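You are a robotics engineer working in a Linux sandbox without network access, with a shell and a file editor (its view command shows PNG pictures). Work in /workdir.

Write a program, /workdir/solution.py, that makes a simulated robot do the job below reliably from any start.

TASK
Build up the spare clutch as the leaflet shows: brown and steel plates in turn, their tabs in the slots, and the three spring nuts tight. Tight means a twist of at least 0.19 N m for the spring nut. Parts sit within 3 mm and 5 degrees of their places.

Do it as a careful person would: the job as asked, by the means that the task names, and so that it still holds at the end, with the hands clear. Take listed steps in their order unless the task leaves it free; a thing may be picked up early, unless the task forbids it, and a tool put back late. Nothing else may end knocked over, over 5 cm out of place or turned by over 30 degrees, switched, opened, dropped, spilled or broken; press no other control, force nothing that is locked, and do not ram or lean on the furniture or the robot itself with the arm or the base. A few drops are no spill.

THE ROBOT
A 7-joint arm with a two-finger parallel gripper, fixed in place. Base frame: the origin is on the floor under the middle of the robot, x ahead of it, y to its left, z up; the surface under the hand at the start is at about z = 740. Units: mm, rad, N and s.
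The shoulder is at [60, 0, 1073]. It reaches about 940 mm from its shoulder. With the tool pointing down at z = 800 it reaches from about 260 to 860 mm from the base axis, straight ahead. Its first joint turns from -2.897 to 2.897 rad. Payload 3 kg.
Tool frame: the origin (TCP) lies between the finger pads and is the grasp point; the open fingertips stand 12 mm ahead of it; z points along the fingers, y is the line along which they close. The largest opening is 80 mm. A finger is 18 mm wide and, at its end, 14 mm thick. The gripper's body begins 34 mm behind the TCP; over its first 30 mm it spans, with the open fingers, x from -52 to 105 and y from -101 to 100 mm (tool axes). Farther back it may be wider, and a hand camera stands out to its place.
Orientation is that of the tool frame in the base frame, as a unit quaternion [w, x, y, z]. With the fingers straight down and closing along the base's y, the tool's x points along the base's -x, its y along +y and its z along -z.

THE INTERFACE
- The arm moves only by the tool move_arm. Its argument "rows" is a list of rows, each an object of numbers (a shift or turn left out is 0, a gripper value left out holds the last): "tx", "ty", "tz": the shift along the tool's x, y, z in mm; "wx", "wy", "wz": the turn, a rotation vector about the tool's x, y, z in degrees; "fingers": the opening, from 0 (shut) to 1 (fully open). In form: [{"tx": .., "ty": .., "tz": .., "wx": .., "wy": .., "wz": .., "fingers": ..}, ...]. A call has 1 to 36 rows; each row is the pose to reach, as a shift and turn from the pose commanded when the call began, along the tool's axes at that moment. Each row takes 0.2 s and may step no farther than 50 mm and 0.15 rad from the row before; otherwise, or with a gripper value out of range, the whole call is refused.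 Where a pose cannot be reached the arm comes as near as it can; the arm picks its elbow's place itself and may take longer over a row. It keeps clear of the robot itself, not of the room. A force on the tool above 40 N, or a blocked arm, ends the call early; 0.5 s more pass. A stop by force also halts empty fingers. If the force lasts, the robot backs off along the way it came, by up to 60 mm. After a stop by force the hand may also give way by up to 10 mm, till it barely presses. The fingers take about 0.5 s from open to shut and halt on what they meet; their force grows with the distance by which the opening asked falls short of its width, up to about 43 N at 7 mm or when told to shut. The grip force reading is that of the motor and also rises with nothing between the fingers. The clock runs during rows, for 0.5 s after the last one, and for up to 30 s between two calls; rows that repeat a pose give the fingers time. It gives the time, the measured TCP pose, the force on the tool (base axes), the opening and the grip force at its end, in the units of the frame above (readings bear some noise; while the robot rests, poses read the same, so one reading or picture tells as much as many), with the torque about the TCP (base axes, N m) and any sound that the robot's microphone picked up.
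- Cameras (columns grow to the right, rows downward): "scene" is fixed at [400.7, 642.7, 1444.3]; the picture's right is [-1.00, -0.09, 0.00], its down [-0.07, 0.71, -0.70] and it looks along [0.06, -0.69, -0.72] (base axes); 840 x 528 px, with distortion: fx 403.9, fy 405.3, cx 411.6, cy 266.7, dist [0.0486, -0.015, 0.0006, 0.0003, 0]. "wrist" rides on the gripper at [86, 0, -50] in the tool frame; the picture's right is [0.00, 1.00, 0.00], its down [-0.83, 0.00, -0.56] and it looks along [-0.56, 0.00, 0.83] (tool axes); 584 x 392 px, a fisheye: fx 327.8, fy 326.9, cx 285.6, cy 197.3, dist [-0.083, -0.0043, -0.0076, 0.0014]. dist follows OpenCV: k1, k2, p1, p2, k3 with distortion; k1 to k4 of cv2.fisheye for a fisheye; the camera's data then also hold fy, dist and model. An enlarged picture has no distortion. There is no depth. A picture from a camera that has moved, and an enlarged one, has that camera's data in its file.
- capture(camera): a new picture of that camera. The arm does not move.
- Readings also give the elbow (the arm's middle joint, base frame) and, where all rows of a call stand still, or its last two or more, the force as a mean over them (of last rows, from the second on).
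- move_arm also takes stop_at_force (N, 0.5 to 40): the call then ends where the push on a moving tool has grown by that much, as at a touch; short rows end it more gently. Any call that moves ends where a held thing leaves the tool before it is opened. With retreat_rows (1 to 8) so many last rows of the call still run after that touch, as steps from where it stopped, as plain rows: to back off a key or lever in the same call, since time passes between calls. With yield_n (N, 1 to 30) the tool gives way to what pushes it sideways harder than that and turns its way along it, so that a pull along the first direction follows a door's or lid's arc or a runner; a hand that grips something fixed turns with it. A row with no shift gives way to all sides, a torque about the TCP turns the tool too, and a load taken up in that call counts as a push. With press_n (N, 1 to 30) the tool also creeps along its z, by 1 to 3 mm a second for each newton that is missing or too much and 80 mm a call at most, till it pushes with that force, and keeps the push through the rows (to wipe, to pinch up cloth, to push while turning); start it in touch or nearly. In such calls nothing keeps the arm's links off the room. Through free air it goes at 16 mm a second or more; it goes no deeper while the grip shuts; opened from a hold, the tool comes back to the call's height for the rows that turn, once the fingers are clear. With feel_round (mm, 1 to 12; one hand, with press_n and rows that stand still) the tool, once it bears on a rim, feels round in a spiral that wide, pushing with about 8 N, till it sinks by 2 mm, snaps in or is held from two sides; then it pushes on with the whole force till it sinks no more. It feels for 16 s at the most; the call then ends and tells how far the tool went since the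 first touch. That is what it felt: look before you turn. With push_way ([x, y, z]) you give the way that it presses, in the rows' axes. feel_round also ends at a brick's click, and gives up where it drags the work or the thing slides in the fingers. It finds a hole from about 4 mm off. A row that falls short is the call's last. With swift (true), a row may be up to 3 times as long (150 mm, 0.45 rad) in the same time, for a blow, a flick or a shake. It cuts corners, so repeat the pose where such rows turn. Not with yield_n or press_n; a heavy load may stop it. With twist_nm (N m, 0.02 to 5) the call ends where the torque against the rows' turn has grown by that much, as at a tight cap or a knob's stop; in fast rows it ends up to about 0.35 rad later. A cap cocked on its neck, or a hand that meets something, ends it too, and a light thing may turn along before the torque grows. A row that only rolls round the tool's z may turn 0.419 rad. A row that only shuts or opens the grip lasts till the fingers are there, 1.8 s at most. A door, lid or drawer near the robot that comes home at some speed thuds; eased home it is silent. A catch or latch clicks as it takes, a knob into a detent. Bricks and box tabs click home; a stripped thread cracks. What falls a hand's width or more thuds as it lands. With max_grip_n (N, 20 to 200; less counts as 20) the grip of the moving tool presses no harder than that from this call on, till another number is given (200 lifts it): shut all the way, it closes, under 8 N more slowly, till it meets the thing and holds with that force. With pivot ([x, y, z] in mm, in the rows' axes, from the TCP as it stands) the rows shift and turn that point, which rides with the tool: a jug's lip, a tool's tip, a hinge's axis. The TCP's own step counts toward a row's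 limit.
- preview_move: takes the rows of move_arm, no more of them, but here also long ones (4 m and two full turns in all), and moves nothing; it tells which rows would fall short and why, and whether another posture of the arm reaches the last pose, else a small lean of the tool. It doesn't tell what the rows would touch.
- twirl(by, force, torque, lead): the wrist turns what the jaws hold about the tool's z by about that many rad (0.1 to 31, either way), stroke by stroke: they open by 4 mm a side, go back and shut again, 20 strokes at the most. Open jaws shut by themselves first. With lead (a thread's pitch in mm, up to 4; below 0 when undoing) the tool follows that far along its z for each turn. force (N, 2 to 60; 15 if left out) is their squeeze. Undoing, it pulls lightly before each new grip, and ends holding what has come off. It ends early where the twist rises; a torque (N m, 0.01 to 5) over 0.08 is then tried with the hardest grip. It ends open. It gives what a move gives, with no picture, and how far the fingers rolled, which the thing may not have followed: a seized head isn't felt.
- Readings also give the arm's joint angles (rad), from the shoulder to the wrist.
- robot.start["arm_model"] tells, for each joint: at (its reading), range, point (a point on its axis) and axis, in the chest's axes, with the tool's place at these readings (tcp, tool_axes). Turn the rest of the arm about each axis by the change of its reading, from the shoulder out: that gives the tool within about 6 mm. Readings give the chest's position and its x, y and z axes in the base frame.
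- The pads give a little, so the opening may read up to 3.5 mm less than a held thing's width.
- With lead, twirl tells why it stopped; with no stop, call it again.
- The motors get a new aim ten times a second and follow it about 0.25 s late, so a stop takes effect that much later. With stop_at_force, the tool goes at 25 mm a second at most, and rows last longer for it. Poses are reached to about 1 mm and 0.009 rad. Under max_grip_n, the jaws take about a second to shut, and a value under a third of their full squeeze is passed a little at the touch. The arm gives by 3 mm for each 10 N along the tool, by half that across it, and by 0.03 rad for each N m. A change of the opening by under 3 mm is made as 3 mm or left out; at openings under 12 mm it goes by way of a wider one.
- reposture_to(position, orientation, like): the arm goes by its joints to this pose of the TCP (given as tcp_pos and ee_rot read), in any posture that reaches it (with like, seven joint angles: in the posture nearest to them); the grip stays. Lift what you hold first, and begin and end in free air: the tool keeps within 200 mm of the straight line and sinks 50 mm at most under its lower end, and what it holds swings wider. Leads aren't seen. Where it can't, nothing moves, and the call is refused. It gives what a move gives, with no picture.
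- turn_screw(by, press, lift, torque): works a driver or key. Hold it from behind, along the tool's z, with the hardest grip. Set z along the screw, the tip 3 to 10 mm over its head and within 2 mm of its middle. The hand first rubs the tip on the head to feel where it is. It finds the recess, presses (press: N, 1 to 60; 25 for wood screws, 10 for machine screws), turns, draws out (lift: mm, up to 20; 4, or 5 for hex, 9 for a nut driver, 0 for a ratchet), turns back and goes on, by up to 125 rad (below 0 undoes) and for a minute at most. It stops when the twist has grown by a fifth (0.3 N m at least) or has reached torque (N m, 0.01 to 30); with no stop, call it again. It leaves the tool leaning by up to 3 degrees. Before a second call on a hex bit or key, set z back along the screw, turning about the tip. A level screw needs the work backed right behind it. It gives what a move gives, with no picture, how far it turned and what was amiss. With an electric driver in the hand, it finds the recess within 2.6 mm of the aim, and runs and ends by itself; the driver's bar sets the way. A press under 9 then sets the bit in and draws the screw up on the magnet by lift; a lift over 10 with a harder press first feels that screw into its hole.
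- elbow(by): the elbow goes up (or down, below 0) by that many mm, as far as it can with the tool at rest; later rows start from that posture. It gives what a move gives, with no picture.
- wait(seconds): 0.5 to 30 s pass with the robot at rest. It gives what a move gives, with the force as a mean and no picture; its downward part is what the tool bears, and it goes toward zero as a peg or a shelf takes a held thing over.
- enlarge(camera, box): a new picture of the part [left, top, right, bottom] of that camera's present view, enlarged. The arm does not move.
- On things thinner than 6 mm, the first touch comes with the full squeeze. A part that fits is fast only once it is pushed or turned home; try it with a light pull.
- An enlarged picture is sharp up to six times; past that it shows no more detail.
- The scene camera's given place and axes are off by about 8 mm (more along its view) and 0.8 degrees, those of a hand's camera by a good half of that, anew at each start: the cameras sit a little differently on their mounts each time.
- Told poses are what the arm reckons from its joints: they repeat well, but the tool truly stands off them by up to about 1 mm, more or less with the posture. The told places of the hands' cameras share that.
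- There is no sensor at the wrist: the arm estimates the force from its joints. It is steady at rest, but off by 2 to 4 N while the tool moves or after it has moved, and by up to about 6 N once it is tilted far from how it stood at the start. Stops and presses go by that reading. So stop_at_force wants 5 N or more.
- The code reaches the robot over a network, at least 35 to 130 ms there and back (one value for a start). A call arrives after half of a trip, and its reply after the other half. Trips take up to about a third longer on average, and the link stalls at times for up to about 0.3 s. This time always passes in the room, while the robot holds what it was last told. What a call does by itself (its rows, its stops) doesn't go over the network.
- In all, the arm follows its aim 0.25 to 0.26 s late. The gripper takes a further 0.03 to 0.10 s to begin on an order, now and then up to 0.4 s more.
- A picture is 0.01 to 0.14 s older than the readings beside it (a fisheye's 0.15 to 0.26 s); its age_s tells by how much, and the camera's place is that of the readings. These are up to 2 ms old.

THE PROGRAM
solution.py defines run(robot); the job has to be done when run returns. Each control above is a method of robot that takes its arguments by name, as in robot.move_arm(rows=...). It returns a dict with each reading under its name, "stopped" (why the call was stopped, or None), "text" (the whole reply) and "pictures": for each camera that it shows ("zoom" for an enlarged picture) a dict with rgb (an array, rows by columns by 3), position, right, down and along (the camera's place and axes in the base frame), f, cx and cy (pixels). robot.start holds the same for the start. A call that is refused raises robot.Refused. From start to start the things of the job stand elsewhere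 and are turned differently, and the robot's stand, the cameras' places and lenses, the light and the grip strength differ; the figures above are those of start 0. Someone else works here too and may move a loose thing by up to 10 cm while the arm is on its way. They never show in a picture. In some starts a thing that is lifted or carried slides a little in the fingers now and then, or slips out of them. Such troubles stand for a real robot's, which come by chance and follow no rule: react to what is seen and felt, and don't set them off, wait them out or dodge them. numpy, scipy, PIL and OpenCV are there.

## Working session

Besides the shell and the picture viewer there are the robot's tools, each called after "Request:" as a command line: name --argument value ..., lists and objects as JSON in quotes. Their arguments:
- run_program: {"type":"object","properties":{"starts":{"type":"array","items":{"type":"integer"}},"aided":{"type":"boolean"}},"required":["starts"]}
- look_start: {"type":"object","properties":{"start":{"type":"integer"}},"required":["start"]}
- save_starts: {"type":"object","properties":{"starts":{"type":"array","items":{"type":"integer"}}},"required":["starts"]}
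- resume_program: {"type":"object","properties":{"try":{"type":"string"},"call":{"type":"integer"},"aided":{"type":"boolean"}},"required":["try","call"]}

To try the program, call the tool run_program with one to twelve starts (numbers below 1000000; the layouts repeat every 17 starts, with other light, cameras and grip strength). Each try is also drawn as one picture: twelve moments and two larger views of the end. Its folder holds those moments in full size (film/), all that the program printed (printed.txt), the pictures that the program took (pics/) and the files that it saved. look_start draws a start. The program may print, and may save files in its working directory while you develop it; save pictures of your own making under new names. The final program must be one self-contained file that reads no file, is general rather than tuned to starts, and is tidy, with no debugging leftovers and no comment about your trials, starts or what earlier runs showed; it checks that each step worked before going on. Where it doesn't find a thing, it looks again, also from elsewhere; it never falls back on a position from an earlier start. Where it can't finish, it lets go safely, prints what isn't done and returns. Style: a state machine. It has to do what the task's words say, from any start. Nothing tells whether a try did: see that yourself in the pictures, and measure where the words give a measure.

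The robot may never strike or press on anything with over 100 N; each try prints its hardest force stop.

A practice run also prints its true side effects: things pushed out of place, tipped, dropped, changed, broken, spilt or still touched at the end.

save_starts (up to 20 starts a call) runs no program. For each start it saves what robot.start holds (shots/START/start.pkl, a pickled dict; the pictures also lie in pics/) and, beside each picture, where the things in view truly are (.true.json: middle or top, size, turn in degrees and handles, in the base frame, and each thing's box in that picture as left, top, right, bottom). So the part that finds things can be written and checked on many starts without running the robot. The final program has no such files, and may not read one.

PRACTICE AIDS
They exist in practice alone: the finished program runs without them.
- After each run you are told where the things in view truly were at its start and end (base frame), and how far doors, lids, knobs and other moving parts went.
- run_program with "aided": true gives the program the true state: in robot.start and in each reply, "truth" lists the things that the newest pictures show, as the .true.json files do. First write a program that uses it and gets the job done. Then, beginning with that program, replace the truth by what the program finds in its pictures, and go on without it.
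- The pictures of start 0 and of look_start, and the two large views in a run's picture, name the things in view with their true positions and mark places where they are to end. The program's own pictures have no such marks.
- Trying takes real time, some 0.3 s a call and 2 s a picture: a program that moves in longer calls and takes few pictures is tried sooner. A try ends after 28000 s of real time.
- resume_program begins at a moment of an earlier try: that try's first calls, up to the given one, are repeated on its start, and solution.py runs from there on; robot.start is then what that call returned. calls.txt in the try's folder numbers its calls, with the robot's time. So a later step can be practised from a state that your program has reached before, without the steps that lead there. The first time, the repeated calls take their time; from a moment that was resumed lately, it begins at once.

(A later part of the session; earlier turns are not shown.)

```bash
cd /workdir; cat src/86_driver.py
```

```text
# ----------------------------------------------------------------------------------------------
# Tightening the nuts with the nut driver
# ----------------------------------------------------------------------------------------------

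SOCKET_END = -DRIVER_HALF * UP
TIGHT_TWIST = 0.34      # N m: what is asked, with room for the noise of the reading
SOCKET_PRESS = 6.0
RIM_DEPTH, SUNK = 0.8, 6.0      # how far the socket is over a nut when it first touches, and at least when it turns it
MOST_SWING = 12.0       # how far the driver may stand from the line of the fingers


def socket_in_hand(bench):
    return apply(bench.held.frame, SOCKET_END)


def hang_driver(bench, end):
    """Notes that the driver runs from between the pads to this point of the tool's frame."""
    bench.held = Thing(DRIVER, pose(end, turn_onto(UP, end) @ turn(x=180)) @ pose(-SOCKET_END))


def upright_over(bench, point, yaw):
    """The tool's pose at which the driver stands upright with its socket at this point."""
    end = socket_in_hand(bench)
    rotation = hand_rotation(yaw) @ turn_onto(end, UP)
    return pose(point - rotation @ end, rotation)


def sight_driver(bench):
    """Measures how far the driver has swung between the pads."""
    if not holds(bench):
        raise Setback("the nut driver slipped out of the fingers")
    view, end = bench.eye.whole(), socket_in_hand(bench)
    length = np.linalg.norm(end)

    def fit(option):
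        hang_driver(bench, option)
        return refine(DRIVER, [view], view.tool @ bench.held.frame, (0.3, 0.3, 0.3, 0.1, 0.1, 0.1), (1.0, 0.7))[1]

    for swings, leans, slides in ((range(-60, 25, 3), range(-2, 3), (0,)), (range(-3, 4), (-0.5, 0, 0.5), (-3, 0, 3, 6))):
        end = max((turn(x=lean, y=swing) @ (end + slide * unit(end))
                   for swing, lean, slide in itertools.product(swings, leans, slides)), key=fit)
    quality = fit(end)
    hang_driver(bench, length * unit(end))
    debug('hanging', [view], [(DRIVER, view.tool @ bench.held.frame)], quality)  # DEV
    print('      hangs', end.round(1), 'swing %.1f' % heading(end[[2, 0]]), 'gap', bench.arm.gap, np.round(bench.arm.reply['joint angles'], 2))  # DEV
    if quality < LEAST_QUALITY:
        raise Setback("the nut driver is not to be made out in the fingers")


def standing_spot(bench):
    """A level spot on which to stand the driver, and the hand's yaw for that: with the fingers pointing
    back towards the robot, the wrist has room for the swing."""
    arm, terrain, options = bench.arm, bench.terrain(), []
    for spot, swing in itertools.product(terrain.level_spots(30), (90, 120, 150)):
        reach, inset = flat_distance(spot, arm.kinematics.shoulder), bench.table.inset(spot)
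        if 450 < reach < 700 and inset > 140 and spot[2] < bench.table.height + 20:
            cost = flat_distance(spot, arm.position) / 100 + abs(swing - 120) / 60 + (max(0, 220 - inset) + max(0, 610 - reach)) / 40
            options.append((cost, (spot, bench.bearing(spot) + swing)))

    def feasible(option):
        tool = raised(upright_over(bench, *option), 30)
        return terrain.room(apply(tool, hand_points(arm.gap))) >= 16 and bench.reaches(tool)

    _, best = cheapest(options, lambda option: 0.0, feasible)
    if best is None:
        raise Setback("there is no spot on which to stand the nut driver")
    return best


def right_driver(bench):
    """The driver is taken aslant, and its weight may swing it between the pads. This stands it on level
    ground and swings the hand up about the pads, till the fingers point along it."""
    arm = bench.arm
    height = max(0.0, bench.table.height + np.linalg.norm(socket_in_hand(bench)) + 45 - arm.position[2])
    arm.go(pose(arm.position + height * UP, hand_rotation(arm.kinematics.split(arm.pose)[0])), stride=15.0)
    sight_driver(bench)
    bench.unwind(45)
    for _ in range(3):
        if angle_between(socket_in_hand(bench), UP) < MOST_SWING:
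            return
        spot, yaw = standing_spot(bench)
        bench.travel(raised(upright_over(bench, spot, yaw), 30))
        sight_driver(bench)
        tool = upright_over(bench, spot, yaw)
        arm.go(raised(tool, 15))
        if not arm.feel(raised(tool, -15), TOUCH) or not holds(bench):
            raise Setback("the nut driver did not come to stand")
        pressed = raised(arm.pose, -5)
        arm.run([pressed] * 3 + arm.path(pressed, pose(pressed[:3, 3], hand_rotation(yaw)), swing=3.0))
        print('      righted', arm.force, spot, arm.position)  # DEV
        hang_driver(bench, (arm.position[2] - spot[2]) * UP)
        lift_off(bench, 20)
        sight_driver(bench)
    raise Setback("the nut driver does not come into line with the fingers")


def sight_socket(bench):
    """Measures where the socket hangs, across the camera's line of sight."""
    if not holds(bench):
        raise Setback("the nut driver slipped out of the fingers")
    tool, middle = bench.arm.pose, pose(SOCKET_MIDDLE * UP)
    view = bench.eye.zoom(apply(tool @ bench.held.frame, middle[:3, 3]), 45)
    end = socket_in_hand(bench)
    for reach in (28, 2):
        frame = search(SOCKET, view, [tool @ bench.held.frame @ middle], reach, 0.3)[0][1]
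        frame, quality = refine(SOCKET, [view], frame, (1, 1, 0.05, 0.1, 0.1, 0.1), (0.7, 0.5, 0.3, 0.2))
        hang_driver(bench, apply(inverse(tool) @ frame @ inverse(middle), SOCKET_END))
    debug('socket', [view], [(SOCKET, frame)], quality)  # DEV
    print('      socket', socket_in_hand(bench), 'gap', bench.arm.gap)  # DEV
    if quality < LEAST_QUALITY:
        hang_driver(bench, end)
        raise DriverAskew("the nut driver's socket is not to be made out")


def nut_top(bench, index):
    return apply(stud_frame(bench, index), (NUT_SEAT + NUT_TOP) * UP)


def way_to(bench, point):
    """From the socket's end to this point."""
    return point - apply(bench.arm.pose, socket_in_hand(bench))


def roll_driver(bench, angle, **options):
    """Turns the driver a little about its own axis, clockwise. Gives the twist that the arm then feels."""
    arm, hold = bench.arm, bench.held.frame
    arm.send([arm.pose @ hold @ pose(rotation=turn(z=-angle * share)) @ inverse(hold) for share in (0.5, 1, 1)], **options)
    if not holds(bench):
        raise Setback("the nut driver slipped out of the fingers")
    return arm.reply["torque"][2]


def hover_socket(bench, index):
    """Brings the driver upright over a nut. Gives the twist that the arm reads while it turns freely there."""
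    point = nut_top(bench, index) + 20 * UP
    for _ in range(3):
        bench.travel(upright_over(bench, point, bench.bearing(point) + YAW_MIDDLE + 80))
        sight_socket(bench)
        if tilt_of(bench.arm.pose @ bench.held.frame) < 1.0:
            sight_basket(bench)
            return np.mean([roll_driver(bench, 3.0) for _ in range(6)])
    raise DriverAskew("the nut driver does not stay still in the fingers")


def land_socket(bench, aim):
    """Brings the socket straight down till it touches the nut whose top is at this point."""
    arm = bench.arm
    arm.go(raised(arm.pose, way_to(bench, aim)[2] + 6), stride=6.0)
    arm.go(shifted(arm.pose, way_to(bench, aim + 4 * UP)))
    if not arm.feel(raised(arm.pose, -18), TOUCH):
        raise DriverAskew("the socket missed the nut")
    # The touch tells how far along the camera's line of sight the socket hangs.
    early, end = RIM_DEPTH - way_to(bench, aim)[2], socket_in_hand(bench)
    print('      touch', way_to(bench, aim).round(2))  # DEV
    if early > -2.5:
        ray = end - bench.eye.mount[:3, 3]
        hang_driver(bench, end + early * ray / ray[2])
    if early > 3.0:
        raise Setback("the nut driver has slid down in the fingers")


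def set_socket(bench, aim):
    """Turns the socket on the nut till it sinks over the flats. It wanders as it rubs, and is then set down anew."""
    turned = 0.0
    for _ in range(14):
        land_socket(bench, aim)
        depths = [way_to(bench, aim)[2]] * 2
        for _ in range(16):
            sinking = depths[-1] > min(depths[-2] + 1.0, SUNK)
            if not sinking and (turned > 125 or np.linalg.norm(way_to(bench, aim)[:2]) > 0.9):
                break
            roll_driver(bench, 0.0 if sinking else 5.0, press_n=SOCKET_PRESS)
            turned += 0.0 if sinking else 5.0
            depths.append(way_to(bench, aim)[2])
            print('         ', turned, way_to(bench, aim).round(1))  # DEV
            if min(depths[-2:]) > SUNK:
                return
        if turned > 125:
            break
    raise Setback("the socket does not sink over the nut")


def drive(bench, idle):
    """Turns the nut on in small steps. Tells whether the twist rose enough."""
    twists = []
    for _ in range(25):
        twists.append(roll_driver(bench, 4.0) - idle)
        if len(twists) > 2 and np.mean(twists[-3:]) > TIGHT_TWIST:
            break
    print('      twists', np.round(twists, 2), 'idle %.2f' % idle, 'gap', bench.arm.gap)  # DEV
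    roll_driver(bench, -4.0)
    bench.arm.go(raised(bench.arm.pose, 25), stride=4.0)
    return np.mean(twists[-3:]) > TIGHT_TWIST


def lay_driver(bench, home):
    """Sets the socket down and lowers the handle round it, so that the driver lies as at `home`, but a
    little further back, where its socket does not overhang. Gives it as it is expected to lie."""
    arm, end, terrain = bench.arm, socket_in_hand(bench), bench.terrain()
    home = home @ pose(12 * UP)
    foot, along, lying = apply(home, SOCKET_END), heading(home[:, 2]), 90 - tilt_of(home)
    for swing, pitch in itertools.chain(itertools.product((0,), (46, 38, 30, 15, 0)), itertools.product((180,), (-30, -15, 0))):
        rotation = hand_rotation(along + swing, pitch)
        x, _, z = turn(z=-along) @ rotation @ -end
        rise = heading((x, z))
        frames = [pose(foot + np.linalg.norm(end) * polar(math.cos(angle), along, math.sin(angle)), rotation)
                  for angle in np.radians(np.linspace(rise, lying + 0.3, 25))]
        if (lying - 3 < rise < 65 and terrain.lift(apply(frames[-1], hand_points(arm.gap + RELEASE))) < 4
                and bench.reaches(raised(frames[0], 20), frames[-1])):
            break
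    else:
        raise Setback("there is no way to lay the nut driver down")
    bench.travel(raised(frames[0], 20))
    arm.send(arm.path(arm.pose, frames[0], 3.0) + frames, stop_at_force=2 * TOUCH)
    print('      laid', swing, pitch, 'short', (arm.position - frames[-1][:3, 3]).round(1), arm.force, arm.reply['stopped'] is not None)  # DEV
    if arm.position[2] > frames[-1][2, 3] + 15:
        raise Setback("the nut driver caught on its way down")
    driver = Thing(DRIVER, home)
    bench.loose.append(driver)
    let_go(bench)
    return driver
```

```bash
cd /workdir; cat src/80_hands.py src/85_nuts.py
```

```text
# ----------------------------------------------------------------------------------------------
# Handling the parts
# ----------------------------------------------------------------------------------------------

HARD_GRIP, SOFT_GRIP = 200, 20
TOUCH = 7.0             # the force that counts as a touch, N


class Lost(Setback):
    """A loose part is not where it was thought to be."""


class BasketLost(Setback):
    """The basket is not where it was thought to be."""


class DriverAskew(Setback):
    """The nut driver does not hang in the fingers as it was thought to."""


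def misfit(shape, a, b):
    """How far apart two poses of a shape are, in mm and in degrees, turns that don't matter left out."""
    angle = angle_between(a[:3, 2], b[:3, 2])
    if shape in RINGS or shape is COVER:
        angle = max(angle, abs(wrap(heading((inverse(a) @ b)[:3, 0]), GRIP_SYMMETRY[shape])))
    return np.linalg.norm(a[:3, 3] - b[:3, 3]), angle


def inspect(bench, part):
    """Looks closely at a loose part from two sides, and gives it with the pose at which it lies."""
    shape, terrain, frame = part.shape, bench.terrain(part), part.frame
    radius, distance, slant = (26, 150, 28) if is_small(shape) else (135, 260, 15) if shape is DRIVER else (78, 200, 20)
    for _ in range(3):
        aim, views = frame[:3, 3], []
        ground = np.r_[aim[:2], min(aim[2], terrain.height(aim + polar(LOOKS[shape].radii[0], 45)))]
        for _ in range(2):
            views.append(bench.look(aim, radius, distance, slant, avoid=[view.eye for view in views], target=part))
        frame, quality = identify(shape, views, ground, 14, terrain.buries, frame)
        debug('inspect', views, [(shape, frame)], quality, terrain.buries)  # DEV
        if quality < LEAST_QUALITY:
            break
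        if math.dist(frame[:3, 3], aim) < 9:
            return Thing(shape, frame)
    raise Lost("the %s is not where it was" % shape.name)


def squared(hold):
    """A part's pose in the tool's frame, once the pads have centred it and set its axis square."""
    axis = hold[:3, 2]
    endwise = abs(axis[1]) > 0.7
    rotation = turn_onto(axis, unit(axis * (not endwise, endwise, not endwise))) @ hold[:3, :3]
    return pose(hold[:3, 3] * (1, endwise, 1), rotation)


def pick(bench, part, grip, tool):
    """Takes the part, after a last look from just above it."""
    arm, shape, terrain = bench.arm, part.shape, bench.terrain(part)
    bench.travel(raised(tool, 35), grip.opening)
    view = bench.eye.zoom(part.position, shape.radius + 12)
    frame, quality = refine(shape, [view], part.frame, (1, 1, 0.5, 1, 1, 1), cover=terrain.buries)
    debug('pregrasp', [view], [(shape, frame)], quality, terrain.buries)  # DEV
    if quality < 0.8 * LEAST_QUALITY or misfit(shape, frame, part.frame)[0] > 3:
        raise Lost("the %s has moved" % shape.name)
    tool = shifted(tool, frame[:3, 3] - part.position)
    part_frame = pose(frame[:3, 3], part.frame[:3, :3])
    arm.go(raised(tool, 22))
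    flush = shape in RINGS and apply(grip.tool, FINGERTIP * UP)[2] > 0
    arm.feel(raised(tool, -3.0 * flush), TOUCH)
    if arm.position[2] > tool[2, 3] + (4.5 if shape in (COVER, DRIVER) else 2.5):
        raise Lost("the fingers met something on their way to the %s" % shape.name)
    arm.fingers(0, max_grip_n=SOFT_GRIP if shape is SPRING else HARD_GRIP)
    print('   grip', shape.name, 'gap', arm.gap, 'of', grip.width, 'slant', round(grip.slant), 'tilt', round(angle_between(tool[:3, 2], -UP)), 'short', round(arm.position[2] - tool[2, 3], 1))  # DEV
    if not -3.5 < arm.gap - grip.width < 2.0:
        arm.fingers(grip.opening)
        raise Lost("the fingers missed the %s" % shape.name)
    bench.loose.remove(part)
    hold = inverse(arm.pose) @ part_frame
    bench.held, bench.held_width = Thing(shape, squared(hold) if is_small(shape) else hold), grip.width
    lift_off(bench, 30)
    if not holds(bench):
        raise Setback("the %s did not come with the fingers" % shape.name)


def lift_off(bench, height):
    bench.arm.go(raised(bench.arm.pose, height), stride=15.0)


def holds(bench):
    return bench.held is not None and bench.arm.gap > bench.held_width - 4.0


def sight_held(bench):
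    """Measures how the part lies in the fingers. Gives the picture."""
    arm, shape = bench.arm, bench.held.shape
    if not holds(bench):
        raise Setback("the %s slipped out of the fingers" % shape.name)
    expected, axes, cover = arm.pose @ bench.held.frame, arm.pose[:3, :3], within([bench.basket])
    view = bench.eye.zoom(expected[:3, 3], shape.radius + 14)
    if len(visible_edges(shape, expected, view, cover)[0]) < 0.6 * len(visible_edges(shape, expected, view)[0]):
        return view
    # The pads keep a small part square, and a spring's outline does not tell how it has swung between them.
    slack = (2, 1, 2, 0.1, 0.1, 0.1) if shape is SPRING else (2, 1, 2, 1, 6, 1) if is_small(shape) else (2, 1, 2, 3, 6, 3)
    frame, quality = refine(shape, [view], expected, slack, cover=cover, axes=axes)
    if quality < 0.65:
        pad = arm.pose @ pose(6 * UP)
        frames = [pad @ pose((0, 0, slide), turn(y=swing)) @ inverse(pad) @ expected for slide in (0, -4, 4, 8)
                  for swing in ((0,) if shape is SPRING else (0, -8, 8, -16, 16, -26, 26, -38, 38))]
        for _, guess in search(shape, view, frames, 12, 0.4 if is_small(shape) else 0.8, 6):
            guess, merit = refine(shape, [view], guess, slack, cover=cover, axes=axes)
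            aside = axes[:, 1] @ (guess - expected)[:3, 3]
            if merit > quality + 0.05 and abs(aside) < (2.0 if is_small(shape) else 15.0):
                frame, quality = guess, merit
    debug('held', [view], [(shape, frame)], quality, cover)  # DEV
    print('      moved in hand', np.round(axes.T @ (frame - expected)[:3, 3], 2), np.round(axes.T @ turn_vector(frame @ inverse(expected)), 1), 'gap', arm.gap)  # DEV
    if quality < LEAST_QUALITY:
        raise Setback("the %s is not to be made out in the fingers" % shape.name)
    # One picture tells a small part's distance poorly: unless it has slid, what was known of that stands.
    ray, shift = unit(expected[:3, 3] - view.eye), (frame - expected)[:3, 3]
    if is_small(shape) and np.linalg.norm(np.cross(ray, shift)) < 0.7 and abs(ray @ shift) < 2.0:
        frame = shifted(frame, -(ray @ shift) * ray)
    bench.held = Thing(shape, inverse(arm.pose) @ frame)
    return view


def sight_basket(bench, view=None, *hiding):
    """Measures where the basket stands, as seen from where the hand is now. Gives the picture."""
    view = view or bench.eye.zoom(apply(bench.basket.frame, 18 * UP), 66)
    held = [Thing(bench.held.shape, view.tool @ bench.held.frame)] if bench.held else []
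    cover = within(bench.fitted + held + list(hiding))
    known = raised(bench.basket.frame, bench.table.height + BASKET_FLOOR - bench.basket.position[2])
    fits = [refine(BASKET, [view], frame, (2, 2, 1, 0.1, 0.1, 1), spreads, cover)
            for frame, spreads in ((bench.basket.frame, (0.7, 0.5, 0.3, 0.2)), (known, (1.5, 1.0, 0.7, 0.5, 0.3, 0.2)))]
    if max(quality for _, quality in fits) < 0.58:
        frames = [known @ pose(rotation=turn(z=yaw)) for yaw in range(-12, 13, 3)]
        fits.append(locate(BASKET, [view], frames, 20, 1.0, (3, 3, 1, 0.1, 0.1, 2), 3, cover))
    frame, quality = max(fits, key=lambda fit: fit[1] - 0.015 * min(3.0, math.dist(fit[0][:3, 3], bench.basket.position)))
    debug('basket', [view], [(BASKET, frame)], quality, cover)  # DEV
    if quality < (0.4 if held and held[0].shape is COVER else 0.5):
        raise BasketLost("the basket is not where it was")
    bench.put_basket(pose(frame[:3, 3], turn(z=heading(frame[:, 0]))))
    return view


def let_go(bench):
    """Opens the fingers and draws them straight up."""
    bench.arm.fingers(bench.arm.gap + RELEASE + 1)
    bench.held = None
    lift_off(bench, 45)


def bring_to_seat(bench, step):
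    """Puts the held part on its seat. Tells whether that can be done as it lies in the fingers."""
    arm, shape = bench.arm, step.shape
    entry = bench.terrain().lift(apply(bench.basket.frame @ step.frame, shape.skin), 4) + 2.5
    hover = STUD_TOP + (25 if shape in (SPRING, NUT) else 6) - step.skin()[:, 2].min()
    for attempt in range(7):
        _, plan = plan_seating(bench, step, bench.held.frame, bench.held_width, arm.pose if attempt else None)
        if plan is None:
            return False
        tool, drop = plan
        ready = raised(tool, max(entry, drop))
        off = np.linalg.norm(apply(ready, bench.held.position) - apply(arm.pose, bench.held.position))
        askew = np.linalg.norm(turn_vector(ready @ inverse(arm.pose)))
        print('      to seat: off %.2f askew %.2f drop %.1f entry %.1f' % (off, askew, drop, entry))  # DEV
        if attempt == 0 or askew > 8:
            bench.travel(raised(tool, hover))
            view = sight_held(bench)
            sight_basket(bench, None if is_small(shape) else view)
        elif off < 1.0 and askew < (3.0 if is_small(shape) else 1.0):
            break
        else:
            arm.go(ready, stride=8.0)
            sight_held(bench)
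    else:
        raise Setback("the %s does not stay still in the fingers" % shape.name)
    arm.go(ready, stride=8.0)
    if entry > drop:
        arm.feel(raised(tool, drop - 1.0), TOUCH)
        short = arm.position[2] - raised(tool, drop)[2, 3]
        print('      seated short by %.1f' % short, arm.force, arm.reply['stopped'] is not None)  # DEV
        # A spring that is well over its stud finds the rest of the way by itself.
        if short > (20.0 if shape is SPRING else 2.5):
            raise Setback("the %s caught on its way to its seat" % shape.name)
    let_go(bench)
    return True


def check_seated(bench, step):
    """Looks into the basket. Gives the part as it lies at its seat, or None if it doesn't."""
    shape, seat = step.shape, bench.basket.frame @ step.frame
    bench.travel(bench.viewpoint(seat[:3, 3], 170, 20, heading(-bench.arm.pose[:3, 0])))
    view = sight_basket(bench, None, Thing(shape, seat))
    seat = bench.basket.frame @ step.frame
    if is_small(shape):
        view = bench.eye.zoom(seat[:3, 3], 24)
    cover = within([bench.basket] + bench.fitted[6:])
    frames = [seat @ pose(rotation=turn(z=spin)) for spin in (range(0, 60, 6) if shape is NUT else (0,))]
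    frame = pose(seat[:3, 3], search(shape, view, frames, 2, 0.4)[0][1][:3, :3])
    frame, quality = best_fit(shape, [view], [refine(shape, [view], frame, (1, 1, 1, 2, 2, 2), cover=cover)], cover)
    debug('check', [view], [(shape, frame)], quality, cover)  # DEV
    print('      check off %.2f askew %.2f' % misfit(shape, seat, frame), (inverse(seat) @ frame)[:3, 3].round(2))  # DEV
    return as_fitted(bench, step, frame) if quality > LEAST_QUALITY else None


def as_fitted(bench, step, frame):
    """The step's part, if at this pose it lies in its seat; else None."""
    seat = bench.basket.frame @ step.frame
    off, askew = misfit(step.shape, seat, frame)
    return Thing(step.shape, frame if step.shape is NUT else seat) if off < 2.8 and askew < 5 else None


def rummage(bench, shape, phantoms):
    """Looks from three sides for a part that has fallen on the basket. Gives it, or None."""
    radius, distance = (85, 190) if is_small(shape) else (140, 260)
    views = []
    for _ in range(3):
        views.append(bench.look(bench.basket.position + 10 * UP, radius, distance, 18, avoid=[view.eye for view in views]))
    return find_in_basket(shape, views, [bench.basket] + bench.fitted, bench.terrain(), phantoms)


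def park(bench):
    """Lays the held part on a free spot. Gives it as it is expected to lie there."""
    arm = bench.arm
    bench.travel(raised(plan_parking(bench), 30))
    with contextlib.suppress(Setback):
        sight_held(bench)
    if not holds(bench):
        raise Setback("the %s slipped out of the fingers" % bench.held.shape.name)
    tool = plan_parking(bench)
    bench.travel(raised(tool, 12))
    arm.feel(raised(tool, 0.5), TOUCH)
    part = Thing(bench.held.shape, arm.pose @ bench.held.frame)
    bench.loose.append(part)
    let_go(bench)
    return part


def nudge(bench, part, first, last):
    """Pushes the part along with the shut fingers. Gives it as it is expected to lie then."""
    arm = bench.arm
    bench.travel(raised(first, 25), 0.0)
    if not arm.feel(first, TOUCH) or arm.position[2] < first[2, 3] + 2.5:
        arm.feel(last, TOUCH)
    push = (arm.position - first[:3, 3]) * (1, 1, 0)
    lift_off(bench, 40)
    return Thing(part.shape, shifted(part.frame, push))


# ----------------------------------------------------------------------------------------------
# Screwing the nuts down
# ----------------------------------------------------------------------------------------------

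STROKE = 240.0          # a multiple of 60 degrees, so that the pads meet flats again
NUT_OPENING = 18.0
SEATED_TWIST, MOST_TWIST = 0.3, 0.55


def stud_frame(bench, index):
    return bench.basket.frame @ pose(STUDS[index])


def sight_nut(bench, index):
    """Looks at a nut on its stud from just above. Gives its height over the basket's floor, and the
    heading of one of its corners."""
    foot = stud_frame(bench, index)
    above = raised(pose(foot[:3, 3], hand_rotation(bench.bearing(foot[:3, 3]) + YAW_MIDDLE)), STUD_TOP + 42)
    bench.travel(above, NUT_OPENING)
    sight_basket(bench)
    foot = stud_frame(bench, index)
    view = bench.eye.zoom(foot[:3, 3] + 43 * UP, 20)
    frames = [foot @ pose(height * UP, turn(z=spin)) for height in np.arange(34.0, 47.0) for spin in range(0, 60, 6)]
    cover = within([bench.basket])
    fits = [refine(NUT, [view], frame, (0.2, 0.2, 2, 0.5, 0.5, 5), (0.7, 0.5, 0.3, 0.2), cover)
            for _, frame in search(NUT, view, frames, 0.4, 0.4, 4)]
    frame, quality = max(fits, key=lambda fit: fit[1])
    debug('nut', [view], [(NUT, frame)], quality, cover)  # DEV
    print('      nut at', (inverse(foot) @ frame)[:3, 3].round(2), 'yaw %.1f' % wrap(heading(frame[:, 0]), 60))  # DEV
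    if quality < 0.4:
        raise Setback("the nut is not to be made out on its stud")
    return frame[2, 3] - foot[2, 3], heading(frame[:, 0])


def grip_nut(bench, index, height, corner, lead):
    """Takes the nut by two flats, with the wrist this far round from the middle of its range."""
    arm, foot = bench.arm, stud_frame(bench, index)[:3, 3]
    yaw = bench.bearing(foot) + YAW_MIDDLE + lead
    tool = pose(foot + (height + FLANGE_TOP + 1.8 + FINGERTIP) * UP, hand_rotation(yaw + wrap(corner - yaw, 60)))
    arm.go(raised(tool, 14), NUT_OPENING)
    arm.feel(tool, TOUCH)
    if arm.position[2] > tool[2, 3] + 2.5:
        raise Setback("the fingers met something on their way to the nut")
    shut_on_nut(arm)


def shut_on_nut(arm):
    arm.fingers(0, max_grip_n=HARD_GRIP)
    if not -2.0 < arm.gap - HEX_FLATS < 2.5:
        raise Setback("the fingers missed the nut")


def run_down(arm, strokes):
    """Turns the gripped nut stroke by stroke, till the twist rises."""
    for stroke in range(strokes):
        if stroke:
            arm.fingers(NUT_OPENING)
            arm.roll(-STROKE, 22.0)
            shut_on_nut(arm)
        if not arm.roll(STROKE, 16.0, twist_nm=SEATED_TWIST):
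            return


def snug(arm):
    """Turns the gripped nut on till it stands against the hardest grip, so that its corners force the
    fingers apart. Tells whether that came about."""
    shut = arm.gap
    for _ in range(8):
        if not arm.roll(18.0, 3.0, twist_nm=MOST_TWIST) or arm.gap > shut + 0.45:
            return True
    return False
```

```bash
cd /workdir; cat src/90_job.py src/95_dev.py; cat src/20_arm.py
```

```text
# ----------------------------------------------------------------------------------------------
# The job, as a state machine: each state is a method that gives the next state
# ----------------------------------------------------------------------------------------------

MOST_SETBACKS = 8       # in any one step of the leaflet
MOST_TRIES = 14         # picks or rounds of screwing in any one step


class Job:
    def __init__(self, robot):
        self.bench = Bench(robot)
        self.part = None                # the loose part that is being dealt with
        self.plan = None                # the grip on it and the tool's pose for that
        self.snug = self.tight = 0      # how many nuts are screwed down by hand, and how many tightened
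        self.home = None                # the pose at which the nut driver lay before it was taken
        self.places = []                # lists of points still to be searched for a missing part
        self.lost = []                  # parts that were not where they were thought to be
        self.setback, self.failed = None, None
        self.counts = collections.Counter()

    @property
    def step(self):
        """The part that is to be fitted next, at its seat; after the last one, the nut driver."""
        return (STEPS + [Thing(DRIVER, self.home)])[len(self.bench.fitted)]

    def count(self, what):
        """Counts an event of the present step, and tells how often it has happened."""
        key = what, len(self.bench.fitted), self.snug, self.tight
        self.counts[key] += 1
        return self.counts[key]

    def run(self):
        state = self.calibrate
        state = resume(self, state)  # DEV
        while state is not None:
            trace(self, state)  # DEV
            try:
                inject(self, state)  # DEV
                state = state()
            except (Setback, self.bench.robot.Refused, ValueError, cv2.error) as setback:
                if not isinstance(setback, (Setback, self.bench.robot.Refused)): import traceback; print('CRASH', traceback.format_exc())  # DEV
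                print("Setback: %s." % setback)
                if state == self.give_up:
                    return
                if state != self.recover:
                    self.setback, self.failed = setback, state
                state = self.recover if self.count("setback") <= MOST_SETBACKS else self.give_up

    def calibrate(self):
        calibrate_eye(self.bench, first_sight(self.bench))
        return self.map

    def map(self):
        map_bench(self.bench)
        return self.survey

    def survey(self):
        """Looks over both boards and round them for all loose things."""
        bench = self.bench
        plates = look_over(bench, lattice(bench, bench.plate_board.position, (-75, 75)))
        springs = look_over(bench, lattice(bench, bench.spring_board.position, (-175, 0, 175)))
        bench.plate_board, bench.spring_board = (
            Thing(board.shape, refine(board.shape, views, board.frame, (3, 3, 1, 0.1, 0.1, 1), (3, 2, 1.5, 1, 0.7, 0.5))[0])
            for board, views in ((bench.plate_board, plates), (bench.spring_board, springs)))
        bench.loose = []
        take_stock(bench, plates + springs, self.phantoms())
        return self.choose

    def phantoms(self):
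        """What was twice taken for a part at the same place, and was none."""
        return [a for a, b in itertools.combinations(self.lost, 2) if np.linalg.norm(a.position - b.position) < 8]

    def rummage(self):
        """Looks in and on the basket for what is missing."""
        bench = self.bench
        for shape in set(missing(bench)) - {DRIVER}:
            part = rummage(bench, shape, self.phantoms())
            if part and shape is self.step.shape and as_fitted(bench, self.step, part.frame) and self.count("found") < 3:
                self.places = []
                return self.check
            bench.loose += [part] * bool(part)
        return self.search

    def search(self):
        """Looks at the next of the places where a missing part may be."""
        if not self.places or not set(missing(self.bench)) - ({DRIVER} - {self.step.shape}):
            self.places = []
            return self.choose
        take_stock(self.bench, look_over(self.bench, self.places.pop(0)), self.phantoms())
        return self.search

    def widen_search(self):
        """Tries in turn the boards, and the basket with the whole table."""
        bench = self.bench
        attempt = self.count("search")
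        if attempt > 4:
            return self.give_up
        if attempt % 2:
            return self.survey
        rows = [[apply(bench.table.frame, (x, y, 0)) for x in np.arange(80 - bench.table.half[0], 150, 150)]
                for y in np.arange(90 - bench.table.half[1], bench.table.half[1], 165)]
        self.places = [a + b[::-1] for a, b in zip(rows[::2], rows[1::2] + [[]])]
        return self.rummage

    def choose(self):
        bench = self.bench
        if sum(part.shape is NUT for part in bench.fitted) > self.snug:
            return self.screw
        parts = [part for part in bench.loose if part.shape is self.step.shape]
        if not parts:
            return self.widen_search
        self.part = min(parts, key=lambda part: flat_distance(part.position, bench.basket.position))
        return self.inspect

    def inspect(self):
        bench = self.bench
        if self.count("try") > MOST_TRIES:
            return self.give_up
        part = inspect(bench, self.part)
        bench.loose[bench.loose.index(self.part)] = self.part = part
        return self.plan_driver if part.shape is DRIVER else self.plan_part

    def plan_part(self):
        bench, part = self.bench, self.part
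        others = [other for other in bench.loose if other is not part and other.shape is not DRIVER]
        for other in others:
            if lies_on(other, part):
                self.part = other
                return self.inspect
        self.plan = plan_to_fit(bench, part, self.step) if part.shape is self.step.shape else None
        if self.plan:
            return self.pick_to_fit
        self.plan = plan_to_lay(bench, part, tilt_of(part.frame) - 25)
        if self.plan:
            return self.pick_to_park
        # It cannot be set right from where it lies: it is carried or pushed elsewhere, the one way if not the other.
        ways = [(plan_to_lay, self.pick_to_park), (plan_nudge, self.nudge)]
        for plan, state in ways[::-1 if is_small(part.shape) and self.count("shift") % 3 == 0 else 1]:
            self.plan = plan(bench, part)
            if self.plan:
                return state
        raise Lost("there is no way to take the %s" % part.shape.name)

    def nudge(self):
        index = self.bench.loose.index(self.part)
        self.bench.loose[index] = self.part = nudge(self.bench, self.part, *self.plan)
        return self.inspect

    def pick_to_fit(self):
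        pick(self.bench, self.part, *self.plan)
        return self.fit

    def pick_to_park(self):
        pick(self.bench, self.part, *self.plan)
        return self.park

    def park(self):
        self.part = park(self.bench)
        return self.inspect if self.part.shape is self.step.shape else self.choose

    def fit(self):
        return self.check if bring_to_seat(self.bench, self.step) else self.park

    def check(self):
        part = check_seated(self.bench, self.step)
        if part is None:
            raise Setback("the %s is not in its seat" % self.step.shape.name)
        self.bench.fitted.append(part)
        return self.choose

    def screw(self):
        bench, arm = self.bench, self.bench.arm
        if self.count("try") > MOST_TRIES:
            return self.give_up
        height, corner = sight_nut(bench, self.snug)
        seated = height < NUT_SEAT + 0.8
        grip_nut(bench, self.snug, height, corner, 60 if seated else STROKE / 2)
        if not seated:
            run_down(arm, 4)
        elif snug(arm):
            self.snug += 1
        arm.fingers(NUT_OPENING)
        lift_off(bench, 20)
        return self.choose

    def plan_driver(self):
        if self.tight == len(STUDS):
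            off, askew = misfit(DRIVER, self.home, self.part.frame)
            print('      driver off %.1f askew %.1f' % (off, askew))  # DEV
            if off < 35 and askew < 20:
                return self.finish
        self.plan = plan_pick(self.bench, self.part, [(0.0, grip) for grip in grips_of(DRIVER)], lambda grip: 0.0)
        if self.plan is None:
            raise Lost("there is no way to take the nut driver")
        return self.pick_driver

    def pick_driver(self):
        """Takes the driver for use or, if it cannot be gripped well where it lies, to lay it in its place."""
        grip, tool = self.plan
        pick(self.bench, self.part, grip, tool)
        if self.home is None:
            self.home = self.part.frame
        usable = grip.slant < 60 and math.dist(grip.tool[:3, 3], HANDLE_GRIP * UP) < 5
        return self.right_driver if usable and self.tight < len(STUDS) else self.lay_driver

    def right_driver(self):
        right_driver(self.bench)
        return self.tighten

    def tighten(self):
        bench, attempt = self.bench, self.count("socket")
        if attempt > MOST_TRIES:
            return self.give_up
        idle = hover_socket(bench, self.tight)
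        set_socket(bench, nut_top(bench, self.tight) + polar(0.6 * (attempt > 2), 137 * attempt))
        self.tight += int(drive(bench, idle))
        return self.tighten if self.tight < len(STUDS) else self.lay_driver

    def lay_driver(self):
        self.part = lay_driver(self.bench, self.home)
        return self.inspect

    def recover(self):
        """Gets the hand clear after a setback, and decides where to take up the work."""
        bench, arm = self.bench, self.bench.arm
        arm.wait()
        if self.failed in (self.calibrate, self.map):
            return self.failed
        if self.failed == self.screw:
            arm.fingers(NUT_OPENING)
        dropped = bench.held is not None and not holds(bench)
        if dropped:
            where, bench.held = apply(arm.pose, bench.held.position), None
        bench.unwind(100)
        lowest = apply(arm.pose, bench.carried_points())[:, 2].min()
        lift_off(bench, max(5.0, bench.table.height + BASKET_FLOOR + STUD_TOP + 18 - lowest))
        if isinstance(self.setback, BasketLost):
            if bench.held is not None and bench.held.shape in RINGS + (COVER,):
                park(bench)
            find_basket_again(bench)
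        if bench.held is not None and bench.held.shape is DRIVER:
            if self.failed != self.tighten:
                return self.lay_driver
            return self.right_driver if isinstance(self.setback, DriverAskew) else self.tighten
        if bench.held is not None:
            return self.fit if self.failed in (self.pick_to_fit, self.fit) and self.count("refit") < 4 else self.park
        if isinstance(self.setback, Lost):
            bench.loose.remove(self.part)
            self.lost.append(self.part)
            where = self.part.position
        elif self.failed == self.check:
            where = bench.basket.position
        elif not dropped:
            return self.choose
        self.places = [lattice(bench, where, (-45, 45)), lattice(bench, where, (-150, 0, 150))]
        return self.rummage if flat_distance(where, bench.basket.position) < 110 else self.search

    def finish(self):
        lift_off(self.bench, 120)
        print("The clutch is built and its three nuts are tight; the nut driver is back in its place.")

    def give_up(self):
        bench = self.bench
        left = [step.shape.name for step in STEPS[len(bench.fitted):]]
        print("Not done: %d of 3 nuts are tight; still to be fitted: %s.%s" % (
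            self.tight, ", ".join(left) or "nothing", "" if self.home is None else " The nut driver may be out of place."))
        with contextlib.suppress(Setback, bench.robot.Refused):
            if holds(bench) and bench.held.shape is DRIVER:
                lay_driver(bench, self.home)
            elif holds(bench):
                park(bench)
        if holds(bench):
            bench.arm.feel(raised(bench.arm.pose, bench.table.height - bench.arm.position[2]), TOUCH, 4.0)
        let_go(bench)


def run(robot):
    robot = Dev(robot)  # DEV
    try:  # DEV
        Job(robot).run()
    finally:  # DEV
        robot.save()  # DEV


import pickle, time, os
np.set_printoptions(precision=2, suppress=True, linewidth=200)
VERBOSE = False
RESUME = None
INJECT = None
LOG = dict(views=[], states=[], fits=[], calls=[])
_view_of = Eye.view_of
def view_of(self, picture):
    v = _view_of(self, picture); v.number = len(LOG['views'])
    LOG['views'].append(dict(lens=v.lens, camera=v.camera, tool=v.tool, gap=v.gap, cast=v.cast, call=Dev.calls, truth=Dev.truth,
                             jpg=cv2.imencode('.jpg', np.asarray(picture['rgb'])[..., ::-1], [cv2.IMWRITE_JPEG_QUALITY, 97, cv2.IMWRITE_JPEG_SAMPLING_FACTOR, cv2.IMWRITE_JPEG_SAMPLING_FACTOR_444])[1]))
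    return v
Eye.view_of = view_of
class Dev:
    calls = 0; truth = None; now = 0
    def __init__(s, robot):
        s._r = robot; s.start = robot.start; s.Refused = robot.Refused
        if RESUME: s.start = dict(RESUME['start'], pictures={'wrist': dict(rgb=np.zeros((2, 2, 3)), position=(0, 0, 0), right=(1, 0, 0), down=(0, 1, 0), along=(0, 0, 1))})
    def __getattr__(s, n):
        f = getattr(s._r, n)
        def g(**kw):
            try: r = f(**kw)
            except s._r.Refused as e: print('   !! refused', n, str(e)[:400]); raise
            Dev.calls += 1; Dev.now = r.get('time', Dev.now)
            if r.get('pictures'): Dev.truth = r.get('truth')
            LOG['calls'].append((n, kw, {k: v for k, v in r.items() if k not in ('pictures',)}))
            for l in r['text'].split('\n'):
                if any(w in l for w in ('sound', 'heard', 'thud', 'click', 'crack', 'left the tool', 'fell short')): print('   !!', Dev.calls, n, l[:200])
            return r
        return g
    def save(s):
        LOG['start'] = {k: v for k, v in s.start.items() if k != 'pictures'}
        pickle.dump(LOG, open('log.pkl', 'wb'))
TRUE_NAME = {'pusher': 'pusher', 'spring': 'red', 'nut': 'spring nut', 'pressure plate': 'pressure', 'brown plate': 'brown', 'steel plate': 'steel', 'basket': 'basket', 'nut driver': 'driver', 'socket': 'none'}
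def debug(tag, views, items, quality, cover=None):
    shape, frame = items[0]; text = ''
    truth = LOG['views'][views[-1].number]['truth']
    if truth:
        mid = apply(frame, sum(shape.bounds) / 2 if shape is not BASKET else (0, 0, 1))
        c = [t for t in truth if TRUE_NAME[shape.name] in t['name'] and 'board' not in t['name']]
        if c:
            t = min(c, key=lambda t: np.linalg.norm(mid - t['centre'])); text = 'err %s tilt %s yaw %s' % ((mid - t['centre']).round(1), t['tilt'], t['yaw'])
    LOG['fits'].append((tag, [v.number for v in views], shape.name, frame, quality, [visible_edges(shape, frame, v, cover)[0].astype(np.float32) for v in views]))
    print('    #%d %s %s v%d q %.2f %s tilt %.1f yaw %.1f %s' % (len(LOG['fits']) - 1, tag, shape.name, views[-1].number, quality, frame[:3, 3].round(1), tilt_of(frame), heading(frame[:, 0]), text))
def trace(job, state):
    b = job.bench; pack = lambda t: None if t is None else (t.shape.name, t.frame)
    LOG['states'].append(dict(state=state.__name__, call=Dev.calls, views=len(LOG['views']), mount=b.eye.mount, cast=b.eye.cast, lens=b.eye.lens, size=b.eye.size, table=b.table and (b.table.frame, b.table.half),
        fixed=[pack(t) for t in (b.basket, b.leaflet, b.plate_board, b.spring_board)], loose=[pack(t) for t in b.loose], fitted=[pack(t) for t in b.fitted], held=pack(b.held), held_width=b.held_width, part=pack(job.part), tight=job.tight, snug=job.snug, home=job.home, reply={k: v for k, v in b.arm.reply.items() if k != 'pictures'}))
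    if state.__name__ != 'choose': print('[%d] %s step %d call %d t %.0f cpu %.0f' % (len(LOG['states']) - 1, state.__name__, len(b.fitted), Dev.calls, Dev.now, time.process_time()))
def inject(job, state):
    if INJECT: INJECT(job, state)
def resume(job, state):
    if RESUME is None: return state
    st, b = RESUME['state'], job.bench
    shapes = {x.name: x for x in list(LOOKS) + [BASKET, LEAFLET, PLATE_BOARD, SPRING_BOARD]}; un = lambda t: t and Thing(shapes[t[0]], t[1] @ pose(rotation=turn(y=-87.6)) if t[0] == 'nut driver' and abs(t[1][2, 2]) > 0.99 and 'snug' not in st else t[1])
    b.eye.mount, b.eye.cast, b.eye.lens, b.eye.size = st['mount'], st['cast'], st['lens'], st['size']
    b.table = Table(*st['table']); b.basket, b.leaflet, b.plate_board, b.spring_board = map(un, st['fixed'])
    b.loose, b.fitted, b.held, b.held_width = list(map(un, st['loose'])), list(map(un, st['fitted'])), un(st['held']), st['held_width']
    b.basket = Thing(BASKET, pose(b.basket.position, turn(z=heading(b.basket.frame[:, 0]))))
    job.part = st['part'] and next((t for t in b.loose if np.allclose(t.frame, st['part'][1])), un(st['part'])); job.snug, job.tight, job.home = (st['snug'], st['tight'], st['home']) if 'snug' in st else (st['tight'], 0, None)
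    Dev.calls = st['call']; b.arm.wait()
    return getattr(job, RESUME.get('to') or st['state'])
# ----------------------------------------------------------------------------------------------
# The arm
# ----------------------------------------------------------------------------------------------

FULL_GAP = 80.0
FINGERTIP = 12.0
MAX_ROWS = 36
YAW_MIDDLE = 45.0       # the middle of the last joint's range, as a yaw from the arm's own heading


class Kinematics:
    """Tells whether the arm reaches a pose with some room left in every joint."""

    MARGIN = np.array([0.15, 0.1, 0.3, 0.1, 0.3, 0.25, 0.1])
    STRETCHED_ELBOW = 0.62

    def __init__(self, start):
        model = start["arm_model"]
        chest = pose(start["chest position"])
        self.zero = np.array(model["at"])
        self.points = apply(chest, model["point"])
        self.axes = unit(model["axis"])
        self.tool = chest @ pose(model["tcp"], Rotation.from_matrix(np.array(model["tool_axes"]).T).as_matrix())
        self.shoulder = self.points[1]
        self.low, self.high = np.array(model["range"]).T + [self.MARGIN, -self.MARGIN]
        self.low[3] = self.STRETCHED_ELBOW

    def forward(self, joints):
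        frame = np.eye(4)
        axes, points = np.zeros((7, 3)), np.zeros((7, 3))
        for i in range(7):
            axes[i], points[i] = frame[:3, :3] @ self.axes[i], apply(frame, self.points[i])
            rotation = cv2.Rodrigues(self.axes[i] * (joints[i] - self.zero[i]))[0]
            frame = frame @ pose(self.points[i] - rotation @ self.points[i], rotation)
        return frame @ self.tool, axes, points

    def bearing(self, position):
        return heading(position - self.shoulder)

    def split(self, frame):
        """A tool pose's yaw, counted the way the last joint can turn, and its lean from that yaw."""
        lean = turn_onto(-UP, frame[:3, 2])
        middle = self.bearing(frame[:3, 3]) + YAW_MIDDLE
        return middle + wrap(heading(-(lean.T @ frame[:3, 0])) - middle), turn_vector(lean)

    def solve(self, frame):
        """The joint angles of an elbow-up posture at this pose, or None."""
        bearing = self.bearing(frame[:3, 3])
        yaw, lean = self.split(frame)
        joints = np.array([math.radians(bearing), 0.3, 0.0, 2.1, 0.0, 0.75, math.radians(bearing - yaw)])
        stiffness = np.array([1.0, 1.0, 0.3, 1.0, 1.0, 1.0, 1.0])
        for share in [0.0, 0.25, 0.5, 0.75] + [1.0] * 16:
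            now, axes, points = self.forward(joints)
            rotation = turn(*(share * lean)) @ hand_rotation(yaw)
            error = np.r_[(frame[:3, 3] - now[:3, 3]) / 300, cv2.Rodrigues(rotation @ now[:3, :3].T)[0].ravel()]
            if share == 1.0 and np.abs(error).max() < 1e-3:
                return joints
            jacobian = np.vstack([np.cross(axes, now[:3, 3] - points).T / 300, axes.T]) * stiffness
            step = stiffness * (jacobian.T @ np.linalg.solve(jacobian @ jacobian.T + 1e-4 * np.eye(6), error))
            joints = np.clip(joints + step * min(1.0, 0.5 / np.abs(step).max()), self.low, self.high)
        return None

    def reaches(self, *frames):
        return all(self.solve(frame) is not None for frame in frames)


class Arm:
    """Moves the tool to poses in the base frame and keeps the latest readings."""

    def __init__(self, robot):
        self.robot = robot
        self.kinematics = Kinematics(robot.start)
        self.read(robot.start)

    def read(self, reply):
        w, x, y, z = reply["ee_rot"]
        self.reply = reply
        self.pose = pose(reply["tcp_pos"], Rotation.from_quat([x, y, z, w]).as_matrix())
        self.position = self.pose[:3, 3]
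        self.gap = reply["finger_gap"]
        self.force = np.array(reply.get("mean force", reply["force"]))
        return reply

    def send(self, frames, gap=None, **options):
        """Runs through the poses. Tells whether it came to the last one without a stop."""
        origin = self.pose
        for first in range(0, len(frames), MAX_ROWS):
            chunk = frames[first:first + MAX_ROWS]
            rows = []
            for frame in chunk:
                relative = inverse(origin) @ frame
                values = np.round(np.r_[relative[:3, 3], turn_vector(relative)], 3).tolist()
                rows.append(dict(zip(("tx", "ty", "tz", "wx", "wy", "wz"), values)))
                if gap is not None:
                    rows[-1]["fingers"] = float(np.clip(gap / FULL_GAP, 0.0, 1.0))
            reply = self.read(self.robot.move_arm(rows=rows, **options))
            if reply["stopped"] or "out of reach" in reply["text"]:
                return False
            origin = chunk[-1]
        return True

    def path(self, start, goal, stride=40.0, swing=7.5):
        """Poses along a straight line that sets out and arrives gently."""
        (yaw_0, lean_0), (yaw_1, lean_1) = self.kinematics.split(start), self.kinematics.split(goal)
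        shift = goal[:3, 3] - start[:3, 3]
        rows = max(np.linalg.norm(shift) / stride, (abs(yaw_1 - yaw_0) + np.linalg.norm(lean_1 - lean_0)) / swing)
        count = math.ceil(rows + 1.0)
        speeds = np.minimum(1.0, np.minimum(np.arange(count) + 0.5, count - np.arange(count) - 0.5))
        return [pose(start[:3, 3] + s * shift,
                     turn(*(lean_0 + s * (lean_1 - lean_0))) @ hand_rotation(yaw_0 + s * (yaw_1 - yaw_0)))
                for s in np.cumsum(speeds) / speeds.sum()]

    def run(self, frames, gap=None):
        """Runs through the poses and comes to rest; a stop on the way is a setback."""
        if not self.send(frames + frames[-1:] * 3, gap):
            raise Setback("the arm stopped on its way: %s" % (self.reply["stopped"] or "out of reach"))

    def go(self, goal, gap=None, stride=40.0):
        self.run(self.path(self.pose, goal, stride), gap)

    def feel(self, goal, force=6.0, stride=2.0):
        """Creeps towards the goal. Tells whether it met something on the way."""
        return not self.send(self.path(self.pose, goal, stride, 2.0) + [goal], stop_at_force=force)

    def fingers(self, gap, **options):
        self.read(self.robot.move_arm(rows=[{"fingers": float(np.clip(gap / FULL_GAP, 0.0, 1.0))}] * 3, **options))

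    def roll(self, angle, step, **options):
        """Turns the tool about its own axis, clockwise seen from behind. Tells whether it got there."""
        angles = np.linspace(0.0, angle, math.ceil(abs(angle) / step) + 1)[1:].tolist() + [angle]
        return not self.read(self.robot.move_arm(rows=[{"wz": value} for value in angles], **options))["stopped"]

    def reposture(self, goal):
        """Goes by the joints to the elbow-up posture at this pose. Tells whether there was a way."""
        x, y, z, w = Rotation.from_matrix(goal[:3, :3]).as_quat().tolist()
        try:
            self.read(self.robot.reposture_to(position=goal[:3, 3].tolist(), orientation=[w, x, y, z],
                                              like=self.kinematics.solve(goal).tolist()))
        except self.robot.Refused:
            return False
        return True

    def wait(self, seconds=0.5):
        self.read(self.robot.wait(seconds=seconds))
```

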